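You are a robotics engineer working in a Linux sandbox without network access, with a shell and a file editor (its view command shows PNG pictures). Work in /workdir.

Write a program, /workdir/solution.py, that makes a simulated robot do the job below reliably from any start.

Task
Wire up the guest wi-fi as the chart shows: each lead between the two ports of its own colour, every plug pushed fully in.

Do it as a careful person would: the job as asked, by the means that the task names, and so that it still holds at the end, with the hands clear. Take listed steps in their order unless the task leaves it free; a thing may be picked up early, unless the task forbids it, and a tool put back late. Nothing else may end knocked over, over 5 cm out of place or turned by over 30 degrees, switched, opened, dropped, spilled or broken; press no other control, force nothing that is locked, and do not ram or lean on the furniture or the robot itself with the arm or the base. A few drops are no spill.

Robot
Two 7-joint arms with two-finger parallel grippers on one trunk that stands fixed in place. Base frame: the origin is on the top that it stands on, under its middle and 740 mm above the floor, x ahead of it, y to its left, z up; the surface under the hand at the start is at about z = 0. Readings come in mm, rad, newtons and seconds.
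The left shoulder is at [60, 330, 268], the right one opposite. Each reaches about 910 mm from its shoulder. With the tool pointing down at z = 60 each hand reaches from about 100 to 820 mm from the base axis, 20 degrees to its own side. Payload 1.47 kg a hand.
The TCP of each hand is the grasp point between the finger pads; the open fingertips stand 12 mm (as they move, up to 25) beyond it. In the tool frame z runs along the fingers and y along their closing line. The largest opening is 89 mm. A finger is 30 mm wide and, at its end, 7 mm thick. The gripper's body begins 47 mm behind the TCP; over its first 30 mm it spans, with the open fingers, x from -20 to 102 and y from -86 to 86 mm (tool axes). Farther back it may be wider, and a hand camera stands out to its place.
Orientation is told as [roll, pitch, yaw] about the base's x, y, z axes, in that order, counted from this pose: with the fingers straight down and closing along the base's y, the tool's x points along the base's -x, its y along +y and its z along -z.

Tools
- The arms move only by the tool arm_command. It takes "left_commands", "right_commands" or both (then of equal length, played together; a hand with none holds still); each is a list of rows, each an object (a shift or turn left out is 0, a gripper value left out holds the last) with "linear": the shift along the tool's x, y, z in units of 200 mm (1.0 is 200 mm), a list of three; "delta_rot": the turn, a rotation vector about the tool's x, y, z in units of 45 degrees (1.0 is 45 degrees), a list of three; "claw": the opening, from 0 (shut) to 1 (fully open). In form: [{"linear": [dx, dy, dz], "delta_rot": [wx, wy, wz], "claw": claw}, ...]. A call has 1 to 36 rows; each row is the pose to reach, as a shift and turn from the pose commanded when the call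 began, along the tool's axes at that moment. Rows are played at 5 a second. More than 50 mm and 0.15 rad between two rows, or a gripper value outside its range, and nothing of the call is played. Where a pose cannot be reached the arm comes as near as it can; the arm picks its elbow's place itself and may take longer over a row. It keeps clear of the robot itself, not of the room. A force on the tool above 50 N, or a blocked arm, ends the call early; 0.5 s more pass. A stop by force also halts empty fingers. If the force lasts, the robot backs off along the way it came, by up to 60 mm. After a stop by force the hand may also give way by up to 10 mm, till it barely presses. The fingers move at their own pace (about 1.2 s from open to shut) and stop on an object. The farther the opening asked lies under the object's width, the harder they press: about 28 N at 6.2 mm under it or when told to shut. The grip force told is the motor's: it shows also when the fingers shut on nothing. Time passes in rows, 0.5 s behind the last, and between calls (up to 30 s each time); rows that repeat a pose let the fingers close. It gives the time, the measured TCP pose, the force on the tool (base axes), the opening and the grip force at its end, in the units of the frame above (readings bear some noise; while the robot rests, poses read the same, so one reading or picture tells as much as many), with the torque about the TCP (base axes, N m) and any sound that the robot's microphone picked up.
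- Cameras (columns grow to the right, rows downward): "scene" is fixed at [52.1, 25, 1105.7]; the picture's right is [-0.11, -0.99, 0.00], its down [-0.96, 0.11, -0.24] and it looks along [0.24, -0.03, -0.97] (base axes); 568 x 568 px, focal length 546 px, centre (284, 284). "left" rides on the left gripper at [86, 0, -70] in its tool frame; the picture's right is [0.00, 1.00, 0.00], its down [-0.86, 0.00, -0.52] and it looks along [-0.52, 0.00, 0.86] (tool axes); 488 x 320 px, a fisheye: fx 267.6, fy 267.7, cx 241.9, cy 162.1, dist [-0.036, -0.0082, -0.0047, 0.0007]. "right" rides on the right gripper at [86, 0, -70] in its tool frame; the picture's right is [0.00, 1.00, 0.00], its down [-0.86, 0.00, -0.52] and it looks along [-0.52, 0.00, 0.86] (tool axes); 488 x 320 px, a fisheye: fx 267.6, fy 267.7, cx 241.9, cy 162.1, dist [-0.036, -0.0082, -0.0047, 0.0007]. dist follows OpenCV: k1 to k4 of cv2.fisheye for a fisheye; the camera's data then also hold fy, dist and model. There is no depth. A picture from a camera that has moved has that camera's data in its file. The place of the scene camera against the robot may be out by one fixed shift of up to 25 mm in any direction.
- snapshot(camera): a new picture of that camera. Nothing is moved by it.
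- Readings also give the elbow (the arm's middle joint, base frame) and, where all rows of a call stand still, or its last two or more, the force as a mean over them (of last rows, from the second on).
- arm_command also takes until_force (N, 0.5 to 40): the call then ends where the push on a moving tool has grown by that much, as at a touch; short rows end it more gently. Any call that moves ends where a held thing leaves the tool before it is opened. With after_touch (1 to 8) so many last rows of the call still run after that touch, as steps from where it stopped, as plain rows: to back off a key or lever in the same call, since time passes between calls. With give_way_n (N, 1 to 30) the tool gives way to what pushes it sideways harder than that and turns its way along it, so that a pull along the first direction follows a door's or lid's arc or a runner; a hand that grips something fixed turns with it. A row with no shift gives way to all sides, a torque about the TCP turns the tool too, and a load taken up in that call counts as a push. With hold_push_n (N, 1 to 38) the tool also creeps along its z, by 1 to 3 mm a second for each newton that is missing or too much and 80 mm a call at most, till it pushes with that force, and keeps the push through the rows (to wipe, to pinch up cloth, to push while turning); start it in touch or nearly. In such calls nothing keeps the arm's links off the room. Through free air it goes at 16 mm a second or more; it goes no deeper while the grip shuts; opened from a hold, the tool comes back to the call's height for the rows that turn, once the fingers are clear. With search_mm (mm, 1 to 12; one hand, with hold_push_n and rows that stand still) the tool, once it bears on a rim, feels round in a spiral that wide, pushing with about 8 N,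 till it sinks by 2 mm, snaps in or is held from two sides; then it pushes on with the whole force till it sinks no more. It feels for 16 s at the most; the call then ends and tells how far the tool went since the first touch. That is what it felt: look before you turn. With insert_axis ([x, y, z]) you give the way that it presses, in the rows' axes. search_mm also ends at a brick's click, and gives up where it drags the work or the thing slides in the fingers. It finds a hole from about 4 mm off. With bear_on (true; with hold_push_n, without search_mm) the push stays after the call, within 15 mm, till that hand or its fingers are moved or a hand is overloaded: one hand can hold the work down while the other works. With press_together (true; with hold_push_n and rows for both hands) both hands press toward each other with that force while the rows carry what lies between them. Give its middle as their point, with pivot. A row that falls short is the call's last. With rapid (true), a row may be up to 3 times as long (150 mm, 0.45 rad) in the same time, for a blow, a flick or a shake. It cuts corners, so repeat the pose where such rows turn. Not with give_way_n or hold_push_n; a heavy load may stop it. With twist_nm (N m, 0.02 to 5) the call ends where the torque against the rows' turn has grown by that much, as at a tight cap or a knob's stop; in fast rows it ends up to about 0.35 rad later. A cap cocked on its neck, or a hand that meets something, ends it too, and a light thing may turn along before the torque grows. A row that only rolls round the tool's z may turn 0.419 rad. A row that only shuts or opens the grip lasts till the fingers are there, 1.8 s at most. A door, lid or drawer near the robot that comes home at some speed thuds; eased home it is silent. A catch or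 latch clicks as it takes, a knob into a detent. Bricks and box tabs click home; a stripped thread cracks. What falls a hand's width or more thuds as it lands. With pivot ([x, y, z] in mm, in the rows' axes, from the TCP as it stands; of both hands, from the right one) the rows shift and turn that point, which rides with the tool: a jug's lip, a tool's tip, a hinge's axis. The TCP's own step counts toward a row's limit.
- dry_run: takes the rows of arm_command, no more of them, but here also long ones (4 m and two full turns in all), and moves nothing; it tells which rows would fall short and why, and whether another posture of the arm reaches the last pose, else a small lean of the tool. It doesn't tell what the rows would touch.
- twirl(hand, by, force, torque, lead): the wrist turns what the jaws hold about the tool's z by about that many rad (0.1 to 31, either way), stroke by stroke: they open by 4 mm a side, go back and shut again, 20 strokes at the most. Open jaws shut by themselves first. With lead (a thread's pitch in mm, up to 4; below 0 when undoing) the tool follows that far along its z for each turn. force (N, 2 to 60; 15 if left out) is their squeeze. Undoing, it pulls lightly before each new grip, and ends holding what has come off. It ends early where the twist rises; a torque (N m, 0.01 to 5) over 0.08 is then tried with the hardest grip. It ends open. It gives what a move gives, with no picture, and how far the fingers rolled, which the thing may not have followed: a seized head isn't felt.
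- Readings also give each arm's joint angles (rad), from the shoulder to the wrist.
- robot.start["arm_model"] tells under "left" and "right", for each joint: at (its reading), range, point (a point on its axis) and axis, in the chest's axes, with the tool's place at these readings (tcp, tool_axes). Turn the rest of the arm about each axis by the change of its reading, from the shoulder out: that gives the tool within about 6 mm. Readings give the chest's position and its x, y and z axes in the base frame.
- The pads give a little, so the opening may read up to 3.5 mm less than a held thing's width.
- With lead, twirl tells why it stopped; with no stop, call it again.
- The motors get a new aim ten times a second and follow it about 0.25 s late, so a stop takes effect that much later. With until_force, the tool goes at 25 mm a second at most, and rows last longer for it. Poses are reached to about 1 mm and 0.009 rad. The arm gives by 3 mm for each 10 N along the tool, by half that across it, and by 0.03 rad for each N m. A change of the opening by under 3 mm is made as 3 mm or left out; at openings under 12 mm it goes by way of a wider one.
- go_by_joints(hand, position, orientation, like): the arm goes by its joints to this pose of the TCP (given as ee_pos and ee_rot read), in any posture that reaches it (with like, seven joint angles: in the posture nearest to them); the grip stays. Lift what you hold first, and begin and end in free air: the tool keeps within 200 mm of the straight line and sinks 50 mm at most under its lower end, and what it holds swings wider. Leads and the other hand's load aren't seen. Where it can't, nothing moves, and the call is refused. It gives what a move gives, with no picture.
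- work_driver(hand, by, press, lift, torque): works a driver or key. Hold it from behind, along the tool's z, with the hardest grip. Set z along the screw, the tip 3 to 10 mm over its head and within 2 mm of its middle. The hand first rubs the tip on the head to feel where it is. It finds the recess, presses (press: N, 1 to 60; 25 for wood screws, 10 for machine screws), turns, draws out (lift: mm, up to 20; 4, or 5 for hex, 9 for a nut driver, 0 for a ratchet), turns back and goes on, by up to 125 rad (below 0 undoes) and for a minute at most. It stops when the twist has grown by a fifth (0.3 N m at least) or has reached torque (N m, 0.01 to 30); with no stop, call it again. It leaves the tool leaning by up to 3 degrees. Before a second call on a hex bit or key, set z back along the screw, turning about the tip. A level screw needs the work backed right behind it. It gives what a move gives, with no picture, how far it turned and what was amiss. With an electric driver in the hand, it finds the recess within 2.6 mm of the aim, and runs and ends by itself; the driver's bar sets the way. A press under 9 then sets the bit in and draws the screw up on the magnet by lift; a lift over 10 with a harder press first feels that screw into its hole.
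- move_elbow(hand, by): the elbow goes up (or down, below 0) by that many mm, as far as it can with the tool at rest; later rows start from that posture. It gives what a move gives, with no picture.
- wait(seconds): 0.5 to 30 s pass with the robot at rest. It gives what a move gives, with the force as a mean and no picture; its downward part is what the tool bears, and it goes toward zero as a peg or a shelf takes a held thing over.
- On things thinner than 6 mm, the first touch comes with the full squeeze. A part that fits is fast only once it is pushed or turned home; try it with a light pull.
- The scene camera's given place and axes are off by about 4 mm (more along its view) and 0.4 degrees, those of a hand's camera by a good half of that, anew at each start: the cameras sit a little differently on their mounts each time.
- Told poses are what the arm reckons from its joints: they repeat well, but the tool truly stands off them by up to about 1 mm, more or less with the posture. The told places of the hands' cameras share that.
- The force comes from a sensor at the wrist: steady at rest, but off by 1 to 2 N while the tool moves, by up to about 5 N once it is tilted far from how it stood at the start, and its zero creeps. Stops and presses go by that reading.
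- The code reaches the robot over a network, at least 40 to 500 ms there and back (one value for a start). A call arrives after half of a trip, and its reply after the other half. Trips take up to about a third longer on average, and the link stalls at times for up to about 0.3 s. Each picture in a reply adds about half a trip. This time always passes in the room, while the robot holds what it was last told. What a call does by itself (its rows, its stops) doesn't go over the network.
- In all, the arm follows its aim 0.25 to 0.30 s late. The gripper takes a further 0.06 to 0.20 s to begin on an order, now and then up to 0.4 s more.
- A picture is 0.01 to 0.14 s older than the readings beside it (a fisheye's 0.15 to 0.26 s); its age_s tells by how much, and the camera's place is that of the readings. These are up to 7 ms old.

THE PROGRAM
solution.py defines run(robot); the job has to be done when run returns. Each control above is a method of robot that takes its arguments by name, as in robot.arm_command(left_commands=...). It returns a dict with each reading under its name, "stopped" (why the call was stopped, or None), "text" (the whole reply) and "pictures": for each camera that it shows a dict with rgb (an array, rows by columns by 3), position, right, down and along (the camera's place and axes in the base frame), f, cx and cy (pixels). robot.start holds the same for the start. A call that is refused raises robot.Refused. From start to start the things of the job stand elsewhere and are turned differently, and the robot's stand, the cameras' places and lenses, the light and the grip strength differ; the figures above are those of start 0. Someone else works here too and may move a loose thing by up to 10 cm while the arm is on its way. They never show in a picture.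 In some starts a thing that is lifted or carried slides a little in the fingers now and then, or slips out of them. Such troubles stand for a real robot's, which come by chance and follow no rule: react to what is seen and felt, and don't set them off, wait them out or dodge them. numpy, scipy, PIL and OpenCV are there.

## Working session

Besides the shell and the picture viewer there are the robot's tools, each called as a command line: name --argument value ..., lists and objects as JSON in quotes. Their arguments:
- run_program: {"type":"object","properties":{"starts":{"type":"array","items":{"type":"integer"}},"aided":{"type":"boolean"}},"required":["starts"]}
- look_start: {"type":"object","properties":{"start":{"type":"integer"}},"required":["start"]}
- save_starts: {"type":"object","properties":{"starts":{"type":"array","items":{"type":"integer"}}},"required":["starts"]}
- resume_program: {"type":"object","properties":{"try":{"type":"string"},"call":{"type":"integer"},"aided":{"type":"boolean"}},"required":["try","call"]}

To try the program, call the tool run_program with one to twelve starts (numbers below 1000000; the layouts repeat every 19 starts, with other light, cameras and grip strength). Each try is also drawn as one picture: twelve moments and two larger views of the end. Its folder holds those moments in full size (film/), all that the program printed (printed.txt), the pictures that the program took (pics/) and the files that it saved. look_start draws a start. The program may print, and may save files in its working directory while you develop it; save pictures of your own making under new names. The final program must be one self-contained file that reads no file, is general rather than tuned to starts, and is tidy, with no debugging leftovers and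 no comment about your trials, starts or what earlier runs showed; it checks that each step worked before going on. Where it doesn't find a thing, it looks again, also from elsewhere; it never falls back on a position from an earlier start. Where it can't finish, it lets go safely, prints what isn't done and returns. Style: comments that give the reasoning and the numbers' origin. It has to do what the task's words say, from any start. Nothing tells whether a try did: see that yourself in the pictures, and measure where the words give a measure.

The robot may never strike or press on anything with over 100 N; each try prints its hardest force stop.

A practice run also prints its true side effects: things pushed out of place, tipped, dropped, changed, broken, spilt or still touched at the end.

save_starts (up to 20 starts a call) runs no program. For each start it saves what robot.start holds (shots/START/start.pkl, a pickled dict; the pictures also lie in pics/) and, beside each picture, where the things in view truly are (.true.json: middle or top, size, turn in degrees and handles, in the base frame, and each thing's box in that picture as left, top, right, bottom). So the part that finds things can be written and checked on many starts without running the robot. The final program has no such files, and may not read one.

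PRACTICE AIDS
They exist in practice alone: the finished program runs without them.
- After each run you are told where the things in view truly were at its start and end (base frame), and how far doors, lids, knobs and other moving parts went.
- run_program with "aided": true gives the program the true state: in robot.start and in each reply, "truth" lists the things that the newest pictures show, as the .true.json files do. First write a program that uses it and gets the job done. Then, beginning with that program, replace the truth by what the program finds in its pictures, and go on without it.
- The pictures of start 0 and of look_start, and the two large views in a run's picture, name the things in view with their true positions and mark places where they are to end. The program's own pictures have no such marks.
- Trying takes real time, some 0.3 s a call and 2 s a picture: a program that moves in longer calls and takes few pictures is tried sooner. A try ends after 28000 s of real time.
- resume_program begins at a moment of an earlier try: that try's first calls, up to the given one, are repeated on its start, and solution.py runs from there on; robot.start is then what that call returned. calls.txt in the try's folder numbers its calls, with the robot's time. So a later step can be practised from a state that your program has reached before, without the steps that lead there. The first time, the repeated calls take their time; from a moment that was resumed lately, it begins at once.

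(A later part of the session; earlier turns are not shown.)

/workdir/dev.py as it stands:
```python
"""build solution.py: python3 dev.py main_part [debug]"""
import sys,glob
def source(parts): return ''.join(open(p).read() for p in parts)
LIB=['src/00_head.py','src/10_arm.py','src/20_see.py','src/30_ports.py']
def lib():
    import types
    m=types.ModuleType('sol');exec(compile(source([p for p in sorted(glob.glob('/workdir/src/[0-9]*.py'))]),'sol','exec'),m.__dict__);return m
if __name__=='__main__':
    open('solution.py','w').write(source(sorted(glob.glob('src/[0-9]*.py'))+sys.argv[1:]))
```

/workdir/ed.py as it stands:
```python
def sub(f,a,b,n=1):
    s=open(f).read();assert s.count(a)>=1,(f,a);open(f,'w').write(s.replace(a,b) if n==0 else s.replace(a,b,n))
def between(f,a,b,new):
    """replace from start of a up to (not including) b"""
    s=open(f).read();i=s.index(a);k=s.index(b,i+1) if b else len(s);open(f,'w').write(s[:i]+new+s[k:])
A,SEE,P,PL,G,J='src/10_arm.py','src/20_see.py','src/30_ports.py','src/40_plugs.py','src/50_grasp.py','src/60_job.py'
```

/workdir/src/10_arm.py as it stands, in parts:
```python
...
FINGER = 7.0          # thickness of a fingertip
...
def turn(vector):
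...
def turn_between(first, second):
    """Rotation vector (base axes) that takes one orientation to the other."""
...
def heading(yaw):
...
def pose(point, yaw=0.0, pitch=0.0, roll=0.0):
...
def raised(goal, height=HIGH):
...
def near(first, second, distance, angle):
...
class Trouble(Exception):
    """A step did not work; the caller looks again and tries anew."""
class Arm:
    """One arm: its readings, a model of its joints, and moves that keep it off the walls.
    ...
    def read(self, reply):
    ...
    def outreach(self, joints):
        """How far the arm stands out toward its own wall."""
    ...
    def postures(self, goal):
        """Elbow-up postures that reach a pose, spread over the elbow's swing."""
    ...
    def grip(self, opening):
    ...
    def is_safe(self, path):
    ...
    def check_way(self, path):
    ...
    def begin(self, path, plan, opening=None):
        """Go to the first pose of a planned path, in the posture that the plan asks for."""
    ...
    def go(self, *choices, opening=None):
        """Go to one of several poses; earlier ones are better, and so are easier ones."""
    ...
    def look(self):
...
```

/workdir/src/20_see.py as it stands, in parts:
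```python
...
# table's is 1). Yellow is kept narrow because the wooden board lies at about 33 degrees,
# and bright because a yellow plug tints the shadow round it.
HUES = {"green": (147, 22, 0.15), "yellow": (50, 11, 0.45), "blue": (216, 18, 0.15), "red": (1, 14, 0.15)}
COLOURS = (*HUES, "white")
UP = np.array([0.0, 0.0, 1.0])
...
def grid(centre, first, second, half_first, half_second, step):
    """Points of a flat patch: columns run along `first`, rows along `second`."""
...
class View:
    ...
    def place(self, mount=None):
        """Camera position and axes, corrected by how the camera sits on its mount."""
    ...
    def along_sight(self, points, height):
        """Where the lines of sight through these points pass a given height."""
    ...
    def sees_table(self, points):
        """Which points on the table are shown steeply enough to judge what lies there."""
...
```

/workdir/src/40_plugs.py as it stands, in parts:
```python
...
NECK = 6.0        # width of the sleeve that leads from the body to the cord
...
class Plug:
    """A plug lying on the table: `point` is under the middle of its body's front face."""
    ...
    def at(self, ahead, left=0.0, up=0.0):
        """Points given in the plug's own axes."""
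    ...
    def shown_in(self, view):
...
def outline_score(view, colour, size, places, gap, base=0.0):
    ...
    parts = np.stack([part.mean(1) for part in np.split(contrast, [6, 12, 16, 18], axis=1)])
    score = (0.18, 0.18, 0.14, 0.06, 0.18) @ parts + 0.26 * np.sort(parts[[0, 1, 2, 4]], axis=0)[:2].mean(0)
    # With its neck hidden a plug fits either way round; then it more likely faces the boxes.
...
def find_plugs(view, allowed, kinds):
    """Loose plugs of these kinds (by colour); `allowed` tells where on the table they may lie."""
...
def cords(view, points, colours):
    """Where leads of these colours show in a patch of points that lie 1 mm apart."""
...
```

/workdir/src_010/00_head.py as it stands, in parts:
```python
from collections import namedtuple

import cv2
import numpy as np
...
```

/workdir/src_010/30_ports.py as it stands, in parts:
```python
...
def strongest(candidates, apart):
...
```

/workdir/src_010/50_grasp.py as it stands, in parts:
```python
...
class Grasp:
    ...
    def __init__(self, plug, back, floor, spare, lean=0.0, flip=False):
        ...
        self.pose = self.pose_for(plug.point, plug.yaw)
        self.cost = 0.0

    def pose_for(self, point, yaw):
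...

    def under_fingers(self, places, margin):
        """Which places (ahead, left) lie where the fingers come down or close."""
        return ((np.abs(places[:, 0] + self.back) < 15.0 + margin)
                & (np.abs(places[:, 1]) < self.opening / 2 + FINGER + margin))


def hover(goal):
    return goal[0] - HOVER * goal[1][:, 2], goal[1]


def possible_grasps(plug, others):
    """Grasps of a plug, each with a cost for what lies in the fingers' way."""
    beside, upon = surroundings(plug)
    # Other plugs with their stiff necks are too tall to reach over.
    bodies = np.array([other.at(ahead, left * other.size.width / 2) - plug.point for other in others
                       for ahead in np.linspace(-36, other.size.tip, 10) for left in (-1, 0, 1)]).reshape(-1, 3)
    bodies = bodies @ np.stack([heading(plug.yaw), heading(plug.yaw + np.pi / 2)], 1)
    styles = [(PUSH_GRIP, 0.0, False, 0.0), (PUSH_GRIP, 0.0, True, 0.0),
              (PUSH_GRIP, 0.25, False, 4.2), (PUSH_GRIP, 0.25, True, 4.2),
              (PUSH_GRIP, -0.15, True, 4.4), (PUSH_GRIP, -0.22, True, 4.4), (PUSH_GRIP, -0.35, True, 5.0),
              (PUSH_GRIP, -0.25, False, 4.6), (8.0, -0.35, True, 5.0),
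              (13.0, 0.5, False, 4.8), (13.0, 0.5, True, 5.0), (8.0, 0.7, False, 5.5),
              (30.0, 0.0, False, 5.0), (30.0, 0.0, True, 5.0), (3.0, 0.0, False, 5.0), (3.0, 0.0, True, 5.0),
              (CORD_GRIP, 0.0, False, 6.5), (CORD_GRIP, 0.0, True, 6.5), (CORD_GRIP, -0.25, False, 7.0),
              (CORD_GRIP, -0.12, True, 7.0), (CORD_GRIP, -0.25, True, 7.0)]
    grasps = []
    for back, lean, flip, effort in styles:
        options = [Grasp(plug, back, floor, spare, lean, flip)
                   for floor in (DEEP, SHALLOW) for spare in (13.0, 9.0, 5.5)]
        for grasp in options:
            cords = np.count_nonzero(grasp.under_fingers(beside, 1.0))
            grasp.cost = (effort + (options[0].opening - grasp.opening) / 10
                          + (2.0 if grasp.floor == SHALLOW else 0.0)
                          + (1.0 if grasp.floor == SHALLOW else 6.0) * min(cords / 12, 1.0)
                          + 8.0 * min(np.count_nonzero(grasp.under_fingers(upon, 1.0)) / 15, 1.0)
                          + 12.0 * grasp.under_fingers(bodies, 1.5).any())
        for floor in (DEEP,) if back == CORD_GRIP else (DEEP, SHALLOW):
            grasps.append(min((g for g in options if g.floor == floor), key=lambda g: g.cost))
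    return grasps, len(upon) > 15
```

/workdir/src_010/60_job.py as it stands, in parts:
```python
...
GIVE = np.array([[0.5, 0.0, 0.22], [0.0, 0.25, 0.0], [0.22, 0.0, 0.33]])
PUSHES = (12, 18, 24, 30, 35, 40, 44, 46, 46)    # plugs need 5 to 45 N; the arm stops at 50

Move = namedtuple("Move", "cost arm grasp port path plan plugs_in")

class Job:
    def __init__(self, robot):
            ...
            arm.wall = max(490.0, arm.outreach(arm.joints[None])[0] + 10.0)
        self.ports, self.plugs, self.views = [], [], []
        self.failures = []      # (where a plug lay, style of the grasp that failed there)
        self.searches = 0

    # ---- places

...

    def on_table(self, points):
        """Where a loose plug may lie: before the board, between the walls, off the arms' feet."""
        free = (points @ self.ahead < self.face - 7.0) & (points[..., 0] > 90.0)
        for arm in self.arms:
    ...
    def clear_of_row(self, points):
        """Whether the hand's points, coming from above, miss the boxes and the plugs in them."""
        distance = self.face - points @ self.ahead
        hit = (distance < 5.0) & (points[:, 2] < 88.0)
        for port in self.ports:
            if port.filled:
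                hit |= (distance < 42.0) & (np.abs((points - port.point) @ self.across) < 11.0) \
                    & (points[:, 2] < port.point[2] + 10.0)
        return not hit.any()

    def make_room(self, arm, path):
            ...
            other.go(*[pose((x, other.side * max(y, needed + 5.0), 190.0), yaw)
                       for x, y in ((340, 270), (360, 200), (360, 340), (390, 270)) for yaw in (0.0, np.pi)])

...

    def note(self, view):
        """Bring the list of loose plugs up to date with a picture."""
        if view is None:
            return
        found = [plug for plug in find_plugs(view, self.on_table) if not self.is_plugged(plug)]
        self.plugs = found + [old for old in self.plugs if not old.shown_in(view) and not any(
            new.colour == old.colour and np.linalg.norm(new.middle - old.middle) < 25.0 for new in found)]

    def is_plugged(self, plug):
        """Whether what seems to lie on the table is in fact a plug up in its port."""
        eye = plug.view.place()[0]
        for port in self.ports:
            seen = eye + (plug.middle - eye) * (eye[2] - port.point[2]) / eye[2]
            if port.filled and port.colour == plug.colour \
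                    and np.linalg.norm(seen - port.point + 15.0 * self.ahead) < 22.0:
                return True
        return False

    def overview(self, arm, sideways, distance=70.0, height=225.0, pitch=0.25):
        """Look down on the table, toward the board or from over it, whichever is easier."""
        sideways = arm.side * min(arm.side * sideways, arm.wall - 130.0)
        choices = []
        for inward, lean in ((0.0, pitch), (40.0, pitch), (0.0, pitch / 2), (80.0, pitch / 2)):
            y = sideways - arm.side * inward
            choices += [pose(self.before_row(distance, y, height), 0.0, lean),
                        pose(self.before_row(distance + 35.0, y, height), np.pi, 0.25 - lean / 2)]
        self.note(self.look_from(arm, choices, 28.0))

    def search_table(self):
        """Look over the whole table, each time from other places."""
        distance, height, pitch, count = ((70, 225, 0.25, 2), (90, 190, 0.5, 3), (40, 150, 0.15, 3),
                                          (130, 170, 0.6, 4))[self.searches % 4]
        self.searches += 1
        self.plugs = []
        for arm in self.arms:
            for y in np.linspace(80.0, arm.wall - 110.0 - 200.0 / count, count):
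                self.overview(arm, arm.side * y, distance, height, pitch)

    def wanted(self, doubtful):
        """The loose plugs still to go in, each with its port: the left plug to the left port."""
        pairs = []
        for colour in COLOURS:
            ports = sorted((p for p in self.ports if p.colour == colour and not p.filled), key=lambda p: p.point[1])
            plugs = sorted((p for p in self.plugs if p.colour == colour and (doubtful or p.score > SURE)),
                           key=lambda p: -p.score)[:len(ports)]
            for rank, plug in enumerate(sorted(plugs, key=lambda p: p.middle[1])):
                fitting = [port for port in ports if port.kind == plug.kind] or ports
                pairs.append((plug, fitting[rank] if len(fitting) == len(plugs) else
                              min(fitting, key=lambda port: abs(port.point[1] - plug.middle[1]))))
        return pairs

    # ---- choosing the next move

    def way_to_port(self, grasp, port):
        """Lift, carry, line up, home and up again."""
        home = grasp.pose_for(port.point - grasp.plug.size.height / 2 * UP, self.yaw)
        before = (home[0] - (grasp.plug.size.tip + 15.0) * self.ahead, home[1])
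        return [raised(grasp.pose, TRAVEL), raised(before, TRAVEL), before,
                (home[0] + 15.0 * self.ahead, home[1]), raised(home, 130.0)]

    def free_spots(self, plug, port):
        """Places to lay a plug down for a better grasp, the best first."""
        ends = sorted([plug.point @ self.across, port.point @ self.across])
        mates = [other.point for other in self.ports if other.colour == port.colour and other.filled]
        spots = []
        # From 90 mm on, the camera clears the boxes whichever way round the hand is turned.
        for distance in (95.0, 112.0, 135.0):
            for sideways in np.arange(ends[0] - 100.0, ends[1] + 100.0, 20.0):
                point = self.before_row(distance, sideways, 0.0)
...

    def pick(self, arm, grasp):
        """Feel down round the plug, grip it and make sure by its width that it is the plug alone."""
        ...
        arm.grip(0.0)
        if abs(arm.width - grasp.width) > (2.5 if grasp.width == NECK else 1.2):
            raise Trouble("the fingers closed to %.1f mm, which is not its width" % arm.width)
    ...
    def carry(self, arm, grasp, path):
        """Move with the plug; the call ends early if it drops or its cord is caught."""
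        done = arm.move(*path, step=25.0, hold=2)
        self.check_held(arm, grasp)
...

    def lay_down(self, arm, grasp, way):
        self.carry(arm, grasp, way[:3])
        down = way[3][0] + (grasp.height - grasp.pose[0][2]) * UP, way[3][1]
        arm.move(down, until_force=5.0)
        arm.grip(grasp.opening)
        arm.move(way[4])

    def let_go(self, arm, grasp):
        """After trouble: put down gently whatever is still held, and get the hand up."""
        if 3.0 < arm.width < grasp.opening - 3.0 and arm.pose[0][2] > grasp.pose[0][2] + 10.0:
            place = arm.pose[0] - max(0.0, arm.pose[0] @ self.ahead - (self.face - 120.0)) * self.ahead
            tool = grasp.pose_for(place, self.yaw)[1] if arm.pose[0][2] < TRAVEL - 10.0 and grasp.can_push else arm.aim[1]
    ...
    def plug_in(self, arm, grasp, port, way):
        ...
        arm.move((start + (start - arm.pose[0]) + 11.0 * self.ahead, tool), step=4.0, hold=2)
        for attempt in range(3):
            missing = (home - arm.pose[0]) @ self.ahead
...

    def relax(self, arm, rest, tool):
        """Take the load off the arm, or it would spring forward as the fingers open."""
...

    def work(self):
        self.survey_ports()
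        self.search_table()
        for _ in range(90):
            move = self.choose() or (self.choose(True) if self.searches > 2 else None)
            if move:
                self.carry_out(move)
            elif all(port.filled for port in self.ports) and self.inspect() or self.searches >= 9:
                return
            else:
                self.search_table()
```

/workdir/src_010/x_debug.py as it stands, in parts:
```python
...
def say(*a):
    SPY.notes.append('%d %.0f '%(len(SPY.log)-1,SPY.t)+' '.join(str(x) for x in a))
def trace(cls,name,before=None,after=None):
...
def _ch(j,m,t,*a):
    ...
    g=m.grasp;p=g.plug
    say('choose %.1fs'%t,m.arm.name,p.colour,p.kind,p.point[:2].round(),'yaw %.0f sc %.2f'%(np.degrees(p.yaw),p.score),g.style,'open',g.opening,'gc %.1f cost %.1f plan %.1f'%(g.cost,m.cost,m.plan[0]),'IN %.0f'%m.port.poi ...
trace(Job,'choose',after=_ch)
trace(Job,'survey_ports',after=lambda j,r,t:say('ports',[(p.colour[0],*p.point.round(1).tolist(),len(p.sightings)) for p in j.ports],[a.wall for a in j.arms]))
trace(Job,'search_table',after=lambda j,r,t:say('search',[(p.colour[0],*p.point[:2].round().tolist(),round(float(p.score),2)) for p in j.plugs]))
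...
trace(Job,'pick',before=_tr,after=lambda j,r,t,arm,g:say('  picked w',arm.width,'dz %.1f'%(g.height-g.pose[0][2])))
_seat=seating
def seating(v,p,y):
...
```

View /workdir/view/a.png

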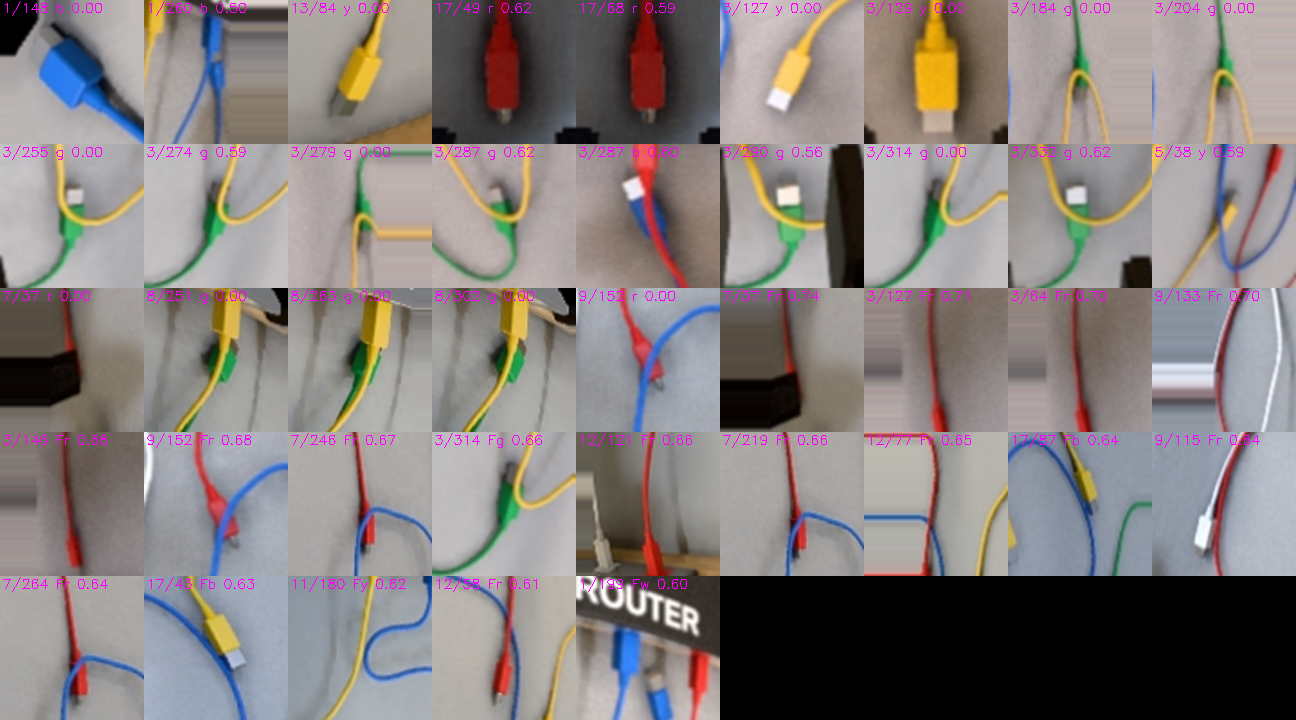

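```bash
cd /workdir && cat > e3.py <<'E'
from ed import *
sub(SEE,'"red": (1, 14, 0.15)','"red": (1, 14, 0.22)')
sub(SEE,'''# and bright because a yellow plug tints the shadow round it.''','''# and yellow and red must be brighter because those plugs tint the shadow round them.''')
sub(PL,'''0.26 * np.sort(parts[[0, 1, 2, 4]], axis=0)[:2].mean(0)''','''(0.19, 0.07) @ np.sort(parts[[0, 1, 2, 4]], axis=0)[:2]''')
sub(PL,'''    score = (0.18''','''    # Sides, front, rear and neck; the weakest count again, since a bare cord lacks only a front.
    score = (0.18''')
# ---- grasps
sub(G,'''        self.cost = 0.0
''','''        # The plug has to show past the fingertips, so a grip farther back starts higher.
        self.hover = self.pose[0] - (HOVER + max(0.0, back - PUSH_GRIP)) * self.pose[1][:, 2], self.pose[1]
        self.cost, self.covered = 0.0, False
''')
between(G,'    def under_fingers(','','''    def under_fingers(self, places, margin):
        """Which places (ahead, left) lie where the fingers come down or close."""
        return ((np.abs(places[:, 0] + self.back) < 15.0 + margin)
                & (np.abs(places[:, 1]) < self.opening / 2 + FINGER + margin))

    def judge(self, beside, upon, above, bodies):
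        """Add to the cost what lies in the fingers' way, and note if lifting would hook a cord."""
        def share(hits):
            return min(np.count_nonzero(hits) / 15, 1.0)    # 15 square mm are surely a cord

        shallow = self.floor == SHALLOW
        # A hanging cord slips aside from one fingertip, but both together would drag it down.
        pressed = [share(self.under_fingers(above, 1.0) & (side * above[:, 1] > self.opening / 2 - 1.0))
                   for side in (-1, 1)]
        self.cost += (2.0 * shallow + (1.0 if shallow else 6.0) * share(self.under_fingers(beside, 1.0))
                      + 8.0 * share(self.under_fingers(upon, 1.0)) + 1.5 * max(pressed) + 7.0 * min(pressed)
                      + 12.0 * self.under_fingers(bodies, 1.5).any())
        # A cord behind the fingers just slides off backward when the plug rises.
        ahead, left = np.concatenate([upon, above]).T
        self.covered = share((ahead > -self.back - 13.0) & (ahead < self.plug.size.tip)
                             & (np.abs(left) < self.opening / 2 - 1.0)) == 1.0


# Where the fingers take hold, their lean, and what such a grasp costs if nothing is in its way.
# All but the first need a second grasp after the plug has been laid down in a better place.
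STYLES = ((PUSH_GRIP, 0.0, 0.0), (PUSH_GRIP, 0.25, 4.2), (PUSH_GRIP, -0.15, 4.4), (PUSH_GRIP, -0.25, 4.6),
          (PUSH_GRIP, -0.35, 5.0), (8.0, -0.35, 5.2), (13.0, 0.45, 4.8), (5.0, 0.58, 5.3), (8.0, 0.7, 5.6),
          (30.0, 0.0, 5.0), (3.0, 0.0, 5.0), (-4.0, 0.0, 6.0),
          (CORD_GRIP, 0.0, 6.5), (CORD_GRIP, -0.12, 6.8), (CORD_GRIP, -0.25, 7.0))


def possible_grasps(plug, others, cord_places):
    """The plug's grasps, each with the opening that suits its surroundings best."""
    # Other plugs with their stiff necks are too tall to reach over.
    bodies = plug.places(np.array([other.at(ahead, left * other.size.width / 2) for other in others
                                   for ahead in np.linspace(-36, other.size.tip, 10)
                                   for left in (-1, 0, 1)]).reshape(-1, 3))
    grasps = []
    for back, lean, effort in STYLES:
        for flip, floor in product((False, True), (DEEP,) if back == CORD_GRIP else (DEEP, SHALLOW)):
            options = [Grasp(plug, back, floor, spare, lean, flip) for spare in (13.0, 9.0, 5.5)]
            for grasp in options:
                grasp.cost = effort + (options[0].opening - grasp.opening) / 10
                grasp.judge(*cord_places, bodies)
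            grasps.append(min(options, key=lambda grasp: grasp.cost + 3.0 * grasp.covered))
    return grasps
''')
sub('src/00_head.py','namedtuple\n','Counter, namedtuple\nfrom itertools import product\n')
# ---- job
between(J,'Move = namedtuple','    # ---- places','''SLIDES = ((-45, 0), (-32, 35), (-32, -35), (0, 45), (0, -45), (-65, 0), (-45, 50), (-45, -50))
BLOCKED = 9.0         # cost of hanging a cord over a loose plug: more than laying that plug aside

Move = namedtuple("Move", "cost arm grasp port path plan plugs_in")


class Job:
    def __init__(self, robot):
        self.arms = [Arm(robot, "left"), Arm(robot, "right")]
        for arm in self.arms:
            # Until the ports tell more, go no farther out than now or than the shoulder needs.
            arm.wall = max(490.0, arm.outreach(arm.joints[None])[0] + 10.0)
        self.ports, self.plugs, self.views = [], [], []
        self.failures = []          # (where a plug lay, style of the grasp that failed there)
        self.shifted = Counter()    # how often a lead's plugs have been laid down elsewhere
        self.searches = 0

''')
sub(J,'''    def on_table(self''','''    def distance(self, points):
        return self.face - points @ self.ahead

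    def empty_ports(self, colour):
        return [port for port in self.ports if port.colour == colour and not port.filled]

    def on_table(self''')
sub(J,'(points @ self.ahead < self.face - 7.0)','(self.distance(points) > 7.0)')
sub(J,'        distance = self.face - points @ self.ahead\n        hit','        distance = self.distance(points)\n        hit')
sub(J,'''                       for x, y in ((340, 270), (360, 200), (360, 340), (390, 270)) for yaw in (0.0, np.pi)])''',
'''                       for x, y in ((340, 270), (360, 200), (360, 340), (400, 270)) for yaw in (0.0, np.pi)])''')
sub(J,'''        self.views = []

    def list_ports''','''        for port in self.ports:
            port.sightings = []
        self.views = []

    def list_ports''')
between(J,'    def note(self','    def overview(','''    def note(self, view):
        """Bring the list of loose plugs up to date with a picture."""
        if view is None:
            return
        self.views = self.views[-8:]
        kinds = {colour: {port.kind for port in self.empty_ports(colour)} for colour in COLOURS}
        found = [plug for plug in find_plugs(view, self.on_table, {c: k for c, k in kinds.items() if k})
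                 if not self.is_plugged(plug)]
        plugs = list(found)
        for old in self.plugs:
            twins = [new for new in found if new.colour == old.colour and np.linalg.norm(new.middle - old.middle) < 25.0]
            if not twins:
                # It may only be hidden, so its place is still kept clear, but it is in doubt.
                old.score = min(old.score, SURE) - 0.05 if old.shown_in(view) else old.score
                plugs.append(old)
            elif np.linalg.norm(twins[0].point - old.point) < 8.0:
                twins[0].score = max(twins[0].score, old.score - 0.1)
        self.plugs = [plug for colour in COLOURS for plug in sorted(
            (plug for plug in plugs if plug.colour == colour and plug.score > 0.4),
            key=lambda plug: -plug.score - 0.1 * (plug in found))[:len(self.empty_ports(colour))]]

    def is_plugged(self, plug):
        """Whether what seems to lie on the table is in fact a plug up in its port."""
        return any(port.filled and port.colour == plug.colour and np.linalg.norm(
            plug.view.along_sight(plug.middle, port.point[2]) - port.point + 15.0 * self.ahead) < 22.0
            for port in self.ports)

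    def unmatched_ports(self):
        """The empty ports of those leads whose loose plugs are not all known for sure."""
        sure = Counter(plug.colour for plug in self.plugs if plug.score > SURE)
        return [port for colour in COLOURS for port in self.empty_ports(colour)
                if sure[colour] < len(self.empty_ports(colour))]

''')
between(J,'    def search_table(','    # ---- choosing','''    def search_table(self):
        """Look for missing plugs, first near their ports, and each time from other places."""
        distance, height, pitch, count = ((70, 225, 0.25, 2), (90, 190, 0.5, 3), (40, 150, 0.15, 3),
                                          (130, 170, 0.6, 4))[self.searches % 4]
        self.searches += 1
        stations = [arm.side * y for arm in self.arms
                    for y in np.linspace(80.0, arm.wall - 110.0 - 200.0 / count, count)]
        while stations and self.unmatched_ports():
            sideways = min(stations, key=lambda y: min(abs(y - port.point[1]) for port in self.unmatched_ports()))
            stations.remove(sideways)
            self.overview(self.nearer_arm(sideways), sideways, distance, height, pitch)

    def targets(self):
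        """The port for each loose plug; so that no cord is twisted, the left plug gets the left one."""
        ports_of = {}
        for colour in COLOURS:
            ports = sorted(self.empty_ports(colour), key=lambda port: port.point[1])
            plugs = sorted((plug for plug in self.plugs if plug.colour == colour), key=lambda plug: plug.middle[1])
            for rank, plug in enumerate(plugs):
                fitting = [port for port in ports if port.kind == plug.kind]
                if fitting:
                    ports_of[plug] = fitting[rank] if len(fitting) == len(plugs) else \\
                        min(fitting, key=lambda port: abs(port.point[1] - plug.middle[1]))
        return ports_of

    # ---- hanging cords

    def drape(self, points):
        """Height of a plugged-in lead's cord over these places: it sags from its stiff neck."""
        return np.interp(self.distance(points), (40.0, 105.0, 150.0), (PORT_HEIGHT, 30.0, 16.0))

    def hang(self, port):
        """Seen from above, where the cord runs from this port to the bottom of its loop."""
        spans = [other.point - port.point for other in self.ports if other.colour == port.colour and other is not port]
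        span = spans[0] if spans else np.zeros(3)
        # Finished leads hang as rounded U's: 163 mm deep between ports 100 mm apart, 138 at 250.
        depth, angle = 180.0 - np.linalg.norm(span) / 6, np.linspace(0.0, np.pi / 2, 30)[:, None]
        curve = (1 - np.abs(np.cos(angle)) ** 0.8) * span / 2 - (33.0 + (depth - 33.0) * np.sin(angle) ** 0.8) * self.ahead
        return port.point + np.concatenate([[-15.0 * self.ahead], curve])

    def hangs_over(self, port, plug):
        """Whether a cord from this port would be in the way of taking the plug."""
        cord = self.hang(port)
        if port.colour == plug.colour:
            cord = cord[self.distance(cord) < 100.0]    # farther back it bends toward this plug
        ahead, left = plug.places(cord).T
        # The fingers are 21 mm wide to each side; at the height of the plugged-in body
        # it is their knuckles, which are twice as wide.
        body = self.distance(cord) < 45.0
        return ((np.abs(left) < 26.0 + 27.0 * body) & (ahead > -42.0) & (ahead < 22.0 - 12.0 * body)).any()

    def surroundings(self, plug):
        lying = [colour for colour in COLOURS if self.empty_ports(colour)]
        hanging = {port.colour for port in self.ports if port.filled}
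        return surroundings(plug, lying, hanging, self.drape)

''')
between(J,'    def free_spots(','    def pick(self','''    def spot_cost(self, plug, port, point, yaw):
        """How bad a place this is to leave the plug for a later grasp."""
        there = Plug(plug.colour, plug.kind, point, yaw, plug.score, plug.view)
        patch = grid(there.at(-15.0, 0.0, 3.0), heading(yaw), heading(yaw + np.pi / 2), 30.0, 25.0, 1.0)
        view = next((view for view in self.views[::-1] if view.sees_table(patch[::10, ::10]).all()), None)
        lying = [colour for colour in COLOURS if self.empty_ports(colour) and colour != plug.colour]
        cost = 8.0 * cords(view, patch, lying).mean() if view else 0.3
        cost += sum(3.0 * (np.linalg.norm(other.middle - there.middle) < 45.0)
                    for other in self.plugs if other is not plug)
        cost += sum(4.0 if other.filled else 2.0 for other in self.ports
                    if other is not port and self.hangs_over(other, there))
        cost += abs((point - port.point) @ self.across) / 400 + abs(self.distance(point) - 92.0) / 100
        # An upright hand gets no nearer than 235 mm to its shoulder; a cord spans 250 mm.
        cost += sum(2.0 * (np.linalg.norm((there.middle - arm.shoulder)[:2]) < 235.0) for arm in self.arms)
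        mates = [other.point for other in self.ports if other.colour == plug.colour and other.filled]
        mates += [other.point for other in self.plugs if other.colour == plug.colour and other is not plug]
        return cost + sum(max(0.0, np.linalg.norm(point - mate) - 250.0) / 10 for mate in mates)

    def free_spots(self, plug, port, sliding):
        """Places (cost, point, yaw) to lay the plug down, or to slide it to, the best first."""
        if sliding:
            # The way there must not lead through another plug.
            places = [(plug.at(*step), plug.yaw) for step in SLIDES if self.distance(plug.at(*step)) > 35.0 and all(
                np.linalg.norm(plug.at(step[0] / 2 - 15.0, step[1] / 2) - other.middle) > 35.0
                for other in self.plugs if other is not plug)]
        else:
            ends = sorted([plug.point @ self.across, port.point @ self.across])
            # From 90 mm on, the camera clears the boxes whichever way round the hand is turned.
            places = [(self.before_row(distance, sideways, 0.0), self.yaw) for distance in (72.0, 92.0, 112.0, 135.0)
                      for sideways in np.arange(ends[0] - 100.0, ends[1] + 100.0, 15.0)]
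        spots = [(-self.spot_cost(plug, port, point, yaw), point, yaw) for point, yaw in places
                 if np.linalg.norm(point - plug.point) > 25.0]
        return [(-merit, point, yaw) for merit, point, yaw in strongest(spots, 19.0)[:12]]

    def ways_to_spots(self, grasp, spots):
        """Ways (cost, poses) to carry the plug to a spot, lay it down and go up again."""
        for cost, point, yaw in spots:
            # Turned only a little, the hand reaches spots where it could not turn all the way.
            for final in (yaw,) if grasp.covered else (yaw, 0.7 * grasp.plug.yaw):
                down = grasp.pose_for(point, final)
                # Under another cord the plug stays on the table; the fingers then let that cord go.
                height = grasp.pose[0][2] + 2.0 if grasp.covered else TRAVEL
                if self.clear_of_row(grasp.hull(down)):
                    yield cost, [raised(grasp.pose, height), raised(down, height), down, raised(down, 130.0)]

    def urgency(self, plug):
        """Cost for the order of work: plugs near the board first, and begun leads."""
        distance = self.distance(plug.point)
        # When one end goes in, the stiff cord turns the other, which is bad close to the board.
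        mate_first = any(other.colour == plug.colour and self.distance(other.point) < min(distance, 70.0)
                         for other in self.plugs)
        return (distance / 150 + 2.5 * mate_first + len(self.empty_ports(plug.colour))
                + 3.0 * (1 - plug.score) + 5.0 * (plug.score <= SURE))

    def options(self, only, patience):
        """All grasps worth planning: (cost, arm, grasp, port, added cost to plug in, to lay down)."""
        targets = self.targets()
        blockers = {}
        for plug, port in targets.items():
            cords_from = [other for other in self.ports if other is port or other.colour == port.colour and other.filled]
            blockers[plug] = [other for other in self.plugs if other is not plug
                              and any(self.hangs_over(end, other) for end in cords_from)]
        for plug, port in targets.items():
            if only not in (None, plug):
                continue
            wait = BLOCKED + len(blockers[plug]) if blockers[plug] else 0.0
            # Laying a plug aside pays when it is the last one to hold up another lead's cord.
            aside = min([len(group) - 1.0 for group in blockers.values() if plug in group] + [wait])
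            failed = [style for place, style in self.failures if np.linalg.norm(place - plug.middle) < 12.0]
            others = [other for other in self.plugs if other is not plug and other.score > SURE]
            for grasp in possible_grasps(plug, others, self.surroundings(plug)):
                grasp.covered |= not self.clear_of_row(plug.at([0.0, plug.size.tip]))
                if not self.clear_of_row(grasp.hull(grasp.pose)):
                    continue
                for arm in self.arms:
                    inner = min(arm.side * plug.point[1], arm.side * port.point[1] + 60.0 * (not grasp.can_push))
                    if inner > -ACROSS:
                        cost = (self.urgency(plug) + grasp.cost + 2.0 * grasp.covered + max(0.0, -inner) / 100
                                + len(failed) + 4.0 * failed.count(grasp.style) - patience * self.hovers_over(arm, grasp))
                        yield (cost, arm, grasp, port, wait if grasp.can_push and not grasp.covered else np.inf,
                               aside + 3.5 * grasp.can_push + 1.5 * self.shifted[plug.colour])

    def choose(self, only=None, patience=0.0):
        """The easiest move that brings some plug (or `only` this one) nearer its port, or None."""
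        best, spots = None, {}
        for cost, arm, grasp, port, to_plug, to_lay in sorted(self.options(only, patience),
                                                              key=lambda option: option[0] + min(option[4:])):
            if best and best.cost <= cost + min(to_plug, to_lay):
                break
            if not arm.plan([grasp.hover, grasp.pose]):
                continue
            key = grasp.plug, grasp.covered
            if key not in spots:
                spots[key] = self.free_spots(grasp.plug, port, grasp.covered)
            ways = [(to_lay + extra, way, False) for extra, way in self.ways_to_spots(grasp, spots[key])]
            ways.append((to_plug, self.way_to_port(grasp, port), True))
            for extra, way, plugs_in in sorted(ways, key=lambda entry: entry[0]):
                if cost + extra >= (best.cost if best else np.inf):
                    break
                path = [grasp.hover, grasp.pose, *way]
                plan = len(arm.postures(way[-2])) and arm.plan(path)
                if plan:
                    total = cost + extra + plan[0] / 4
                    if not best or total < best.cost:
                        best = Move(total, arm, grasp, port, path, plan, plugs_in)
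                    break
        return best

    def hovers_over(self, arm, grasp):
        """Whether the plug was last seen in the very last picture, from right over it."""
        view = grasp.plug.view
        return view is self.views[-1] and view.arm is arm and near(view.tool, arm.pose, 2.0, 0.05) \\
            and near(view.tool, grasp.hover, 16.0, 0.3)

    # ---- handling a plug

    def approach(self, move):
        """Bring the hand over the plug and look again, as it may have moved.

        Gives the move that fits what is seen from there, or None if another has become better.
        """
        first = move
        for looks in range(1, 6):
            arm, grasp = move.arm, move.grasp
            fresh = self.hovers_over(arm, grasp)
            self.make_room(arm, move.path)
            arm.begin(move.path, move.plan, grasp.opening)
            if fresh:
                return move
            self.views.append(arm.look())
            self.note(self.views[-1])
            seen = [plug for plug in self.plugs if plug.view is self.views[-1] and plug.colour == grasp.plug.colour
                    and np.linalg.norm(plug.middle - grasp.plug.middle) < 30.0]
            if not seen:
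                raise Trouble("it was not to be seen where it had been")
            # With every look there is more reason to take the plug from where the hand is.
            move = self.choose(seen[0], 1.5 * looks)
            if move is None:
                raise Trouble("there is no way to take it")
            if move.cost > first.cost + 4.0 and self.second_thoughts[grasp.plug.colour] < 3:
                self.second_thoughts[grasp.plug.colour] += 1
                return None
        raise Trouble("it looked different each time")

    def carry_out(self, move):
        grasp = None
        try:
            move, planned = self.approach(move), move
            if move is None:
                return
            arm, grasp = move.arm, move.grasp
            self.plugs.remove(grasp.plug)
            self.pick(arm, grasp)
            arm.check_way(move.path[2:])
            if move.plugs_in:
                self.plug_in(arm, grasp, move.port, move.path[2:])
            else:
                self.lay_down(arm, grasp, move.path[2:])
        except Trouble as trouble:
            print("%s plug: %s" % (move.grasp.plug.colour, trouble))
            self.failures.append((move.grasp.plug.middle, move.grasp.style))
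            if grasp is None:
                return
            self.let_go(arm, grasp)
        mates = [plug.middle for plug in self.plugs if plug.colour == grasp.plug.colour]
        self.overview(arm, arm.side * max(arm.side * np.mean([arm.aim[0], *mates], 0)[1], 0.0))

''')
sub(J,'move, planned = self.approach(move), move','move = self.approach(move)')
sub(J,'''        self.searches = 0

''','''        self.second_thoughts = Counter()    # how often a lead was put off after a close look
        self.searches = 0

''')
sub(J,'''        if abs(arm.width - grasp.width) > (2.5 if grasp.width == NECK else 1.2):''','''        # The neck tapers to a cord of 4 mm, which the soft pads read as about 3.
        if not (2.3 < arm.width < 8.0 if grasp.back == CORD_GRIP else abs(arm.width - grasp.width) < 1.2):''')
sub(J,'''        done = arm.move(*path, step=25.0, hold=2)''','''        done = arm.move(*path, step=25.0, hold=2, until_force=15.0)''')
between(J,'    def lay_down(','    def let_go(','''    def lay_down(self, arm, grasp, way):
        self.shifted[grasp.plug.colour] += 1
        # The fingers may have stopped a little above their planned height.
        rise = (grasp.height - grasp.pose[0][2]) * UP
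        *carried, down, up = [(place + rise, tool) for place, tool in way]
        self.carry(arm, grasp, carried)
        arm.move(down, until_force=5.0)
        arm.grip(grasp.opening)
        arm.move(up)

''')
between(J,'        for attempt in range(3):','    def relax(','''        for attempt, limit in enumerate(PUSH_LIMITS):
            if not arm.snapped and (attempt or (home - arm.pose[0]) @ self.ahead > size.tip - 1.5):
                self.relax(arm, rest, tool)
                self.feel_for_hole(arm)
            if arm.snapped or self.push_home(arm, grasp, rest, tool, limit):
                break
            if attempt + 1 == len(PUSH_LIMITS) or (arm.pose[0] - home) @ self.ahead > 4.5:
                # Past that point the plug has slid back, and the fingers bear on the box.
                self.relax(arm, rest, tool)
                raise Trouble("it would not go into the " + str(port))
        # The snap comes a few millimetres before the end; a moderate push takes up the rest.
        self.press(arm, rest, tool, 15.0)
        self.relax(arm, rest, tool)
        port.filled = True
        arm.grip(size.width + 12.0)
        arm.move(raised(arm.aim, 130.0))

    def feel_for_hole(self, arm):
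        arm.move(arm.aim, hold_push_n=12.0, search_mm=6.0, insert_axis=(arm.aim[1].T @ self.ahead).tolist())

    def press(self, arm, rest, tool, force):
        """One step toward a pure push of `force` along the port, with no load across it."""
        axes = np.stack([self.ahead, self.across, UP], 1)
        step = axes @ GIVE @ (axes.T @ (arm.force - rest) + (force, 0.0, 0.0))
        step *= min(1.0, (6.0 if force > 5.0 else 25.0) / max(np.linalg.norm(step), 1e-6))
        # The push also tips the hand; the command tips back so that the plug stays level.
        level = turn(LEVEL(self) * np.clip(turn_between(arm.pose[1], tool), -0.03, 0.03))
        arm.move((arm.aim[0] + step, level @ arm.aim[1]), hold=2)

    def push_home(self, arm, grasp, rest, tool, limit):
        """Push harder and harder until the plug is heard to snap in."""
        for force in [*np.arange(12.0, limit, 6.0), limit, limit]:
            self.press(arm, rest, tool, force)
            if arm.snapped:
                return True
            self.check_held(arm, grasp)
        return False

''')
sub(J,'''PUSHES = (12, 18, 24, 30, 35, 40, 44, 46, 46)    # plugs need 5 to 45 N; the arm stops at 50''','''# Plugs need 5 to 45 N and the arm stops at 50. A plug that resists is more often wedged than
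# stiff, and from about 38 N it slides in the fingers, so the hardest push comes last.
PUSH_LIMITS = (30.0, 36.0, 46.0)''')
between(J,'    def work(self','','''    def work(self):
        self.survey_ports()
        # Ten plugs take 10 to 15 moves; the rest allows for slips and plugs that were moved.
        idle = 0
        for _ in range(60):
            if all(port.filled for port in self.ports) and self.inspect():
                return
            if self.unmatched_ports():
                self.search_table()
            move = self.choose()
            if move:
                idle = 0
                self.carry_out(move)
            else:
                idle += 1
                if idle > 4:
                    raise Trouble("no loose plug is left within reach")
                self.plugs = []
        raise Trouble("too many attempts failed")
''')
E
python3 e3.py && cat > src/70_run.py <<'E'


def run(robot):
    job = Job(robot)
    try:
        job.work()
    except (Trouble, robot.Refused) as trouble:
        print("Stopped early: %s." % trouble)
    job.withdraw()
    job.report()
E
cat >> src/60_job.py <<'E'

    def withdraw(self):
        """Leave both hands open and above everything."""
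        for arm in self.arms:
            if arm.pose[0][2] < TRAVEL - 5.0:
                arm.grip(28.0)
            if arm.pose[0][2] < 140.0 and arm.is_safe([raised(arm.aim, 150.0)]):
                arm.move(raised(arm.aim, 150.0))

    def report(self):
        for colour in COLOURS:
            if sum(port.colour == colour for port in self.ports) < 2:
                print("Not done: the two %s ports were not both found." % colour)
            for port in self.empty_ports(colour):
                print("Not done: the %s has no plug in it." % port)
        if sum(port.filled for port in self.ports) == 2 * len(COLOURS):
            print("All five leads are plugged in.")
E
cat > e4.py <<'E'
from ed import *
X='src/x_debug.py'
sub(X,"""    SPY.notes.append('%d %.0f '%(len(SPY.log)-1,SPY.t)+' '.join(str(x) for x in a))""","""    SPY.notes.append('%d %.0f '%(len(SPY.log)-1,SPY.t)+' '.join(str(x) for x in a));open('notes.txt','a').write(SPY.notes[-1]+'\\n')""")
sub(X,"""'IN %.0f'%m.port.point[1] if m.plugs_in else 'MOVE',""","""'IN %.0f'%m.port.point[1] if m.plugs_in else ('SLIDE' if g.covered else 'MOVE')+str(m.path[-2][0][:2].round()),""")
sub(X,"*p.point.round(1).tolist(),len(p.sightings))","*p.point.round(1).tolist())")
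sub(X,"_seat=seating","LEVEL=lambda j:0.8*(sum(p.filled for p in j.ports)%2)\n_seat=seating")
sub(X,"j._n=0","j._n=0;say('  level',LEVEL(j))")
E
python3 e4.py; python3 dev.py src/x_debug.py; cat > t_v.py <<'E'
from t_m import *
import time,sys
S.LEVEL=lambda j:0
for f in C:
    j,V,L=load(f);N=open(f[:-7]+'notes.txt').read();k=int(re.search(r'(\d+) \d+ search',N)[1])
    for v in V:
        if v.k<=k: j.views.append(v);j.note(v)
    for a in j.arms: a.read([o for n,kw,o in L[:k+1] if n!='snapshot'][-1]);a.aim=a.pose
    out=[];t0=time.time()
    for it in range(18):
        m=j.choose()
        if not m: break
        p=m.grasp.plug;j.plugs.remove(p)
        if m.plugs_in: m.port.filled=True;out.append('%s%d(%.0f)'%(p.colour[0],m.port.point[1],m.cost))
        else:
            g=m.grasp;d=m.path[-2];best=min(((np.linalg.norm(g.pose_for(pt,y)[0]-d[0]),pt,y) for c,pt,y0 in j.free_spots.__func__(j,p,m.port,g.covered) for y in (y0,.7*p.yaw)),key=lambda e:e[0])
            q=S.Plug(p.colour,p.kind,best[1],best[2],.9,p.view);j.plugs.append(q);j.shifted[p.colour]+=1;q.fake=1
            out.append('[%s%s>%s %.0f%s]'%(p.colour[0],p.point[:2].astype(int).tolist(),q.point[:2].astype(int).tolist(),m.cost,' S'*g.covered))
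        if it==0:
            j.surroundings=lambda p:[np.zeros((0,2))]*3
    print(f.split('/')[-2][9:],'%.0fs'%(time.time()-t0),' '.join(out),'LEFT',len(j.plugs),len(j.unmatched_ports()))
E
time python3 t_v.py
```

```text
Traceback (most recent call last):
  File "/workdir/t_v.py", line 18, in <module>
    out.append('[%s%s>%s %.0f%s]'%(p.colour[0],p.point[:2].astype(int).tolist(),q.point[:2].astype(int).tolist(),m.cost,' S'*g.covered))
                                                                                                                        ~~~~^~~~~~~~~~
TypeError: can't multiply sequence by non-int of type 'numpy.bool'

real	0m13.936s
user	0m11.459s
sys	0m1.039s
```

```bash
cd /workdir && sed -i "s/' S'\*g.covered/' S'*int(g.covered)/" t_v.py && time python3 t_v.py
```

```text
1 19s g279(3) g179(2) w-474(3) y99(3) [r[279, -112]>[322, -139] 7] b-75(5) y0(2) [w[249, -412]>[302, -422] 7] w-295(2) [b[378, -139]>[322, -49] 7] b-235(2) r-145(3) [r[268, -272]>[322, -359] 10] r-394(2) LEFT 0 0
11 7s y199(2) y299(2) g479(3) g379(3) b-35(3) b124(2) r54(3) r-195(2) w-95(3) [w[242, -221]>[302, -270] 7] w-275(3) LEFT 0 0
12 43s w-374(3) g380(3) r-294(4) y100(6) [r[292, -31]>[322, -69] 6] b25(3) r-45(2) b-135(2) [g[282, 348]>[322, 285] 6] g280(2) [y[372, 152]>[322, 202] 7] y199(2) [w[268, -280]>[342, -200] 9] w-194(4) LEFT 0 0
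13 12s w-475(3) r-395(6) b-235(3) r-145(3) b-75(2) y0(6) [w[244, -438]>[322, -283] 8] w-295(2) [g[255, 293]>[302, 269] 8] g279(4) [y[373, 160]>[322, 104] 9] y99(2) g179(2) LEFT 0 0
17 18s r-395(2) r-145(2) b-75(3) b-235(2) w-475(4) y0(4) [g[327, 78]>[323, 173] 9] y99(3) [w[183, -376]>[279, -446] 10] w-295(3) g179(15) [g[361, 193]>[323, 243] 11] g279(2) LEFT 0 0
2 11s g479(3) b124(3) y299(4) y199(4) [b[324, 64]>[322, -60] 6] r54(3) b-35(2) [r[262, -159]>[322, -160] 6] w-95(3) r-195(2) [w[237, -226]>[302, -270] 7] w-275(3) [g[257, 421]>[302, 384] 7] g379(3) LEFT 0 0
3 9s w-475(3) w-294(2) r-394(3) g179(4) y99(3) [y[318, -66]>[322, 28] 6] b-74(2) y0(2) [b[338, -159]>[322, -244] 5] r-145(2) b-234(2) [g[228, 190]>[302, 270] 7] g279(3) LEFT 0 0
5 7s w-375(2) w-195(3) r-295(3) y199(3) g279(3) g379(2) b-135(3) r-46(3) b23(2) y99(2) LEFT 0 0
7 11s w-425(3) w-244(3) r-344(4) [r[295, -140]>[322, -120] 6] b-184(4) r-94(2) [b[357, 52]>[322, -4] 5] y50(4) b-24(2) [g[364, 140]>[321, 205] 7] y150(3) [g[337, 258]>[321, 323] 9] g330(3) g230(2) LEFT 0 0
8 9s g479(3) y199(3) b124(3) b-35(2) r-195(3) r54(2) w-95(4) w-275(3) [y[297, 362]>[302, 259] 6] [g[284, 303]>[302, 398] 7] g379(3) y299(3) LEFT 0 0
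9 9s g379(3) g280(3) b25(3) y100(3) y200(3) w-193(3) r-44(6) b-133(3) r-293(5) LEFT 1 0
real	3m33.005s
user	3m25.283s
sys	0m3.043s
```

```bash
cd /workdir && cat > e5.py <<'E'
from ed import *
sub(J,'sum(3.0 * (np.linalg.norm(other.middle - there.middle) < 45.0)','sum(6.0 * (np.linalg.norm(other.middle - there.middle) < 48.0)')
sub(J,'if plug.colour == colour and plug.score > 0.4),','if plug.colour == colour and plug.kind in kinds[colour] and plug.score > 0.4),')
E
python3 e5.py; python3 dev.py src/x_debug.py; python3 -c "import ast;ast.parse(open('solution.py').read())"
```

```text
(no output)
```

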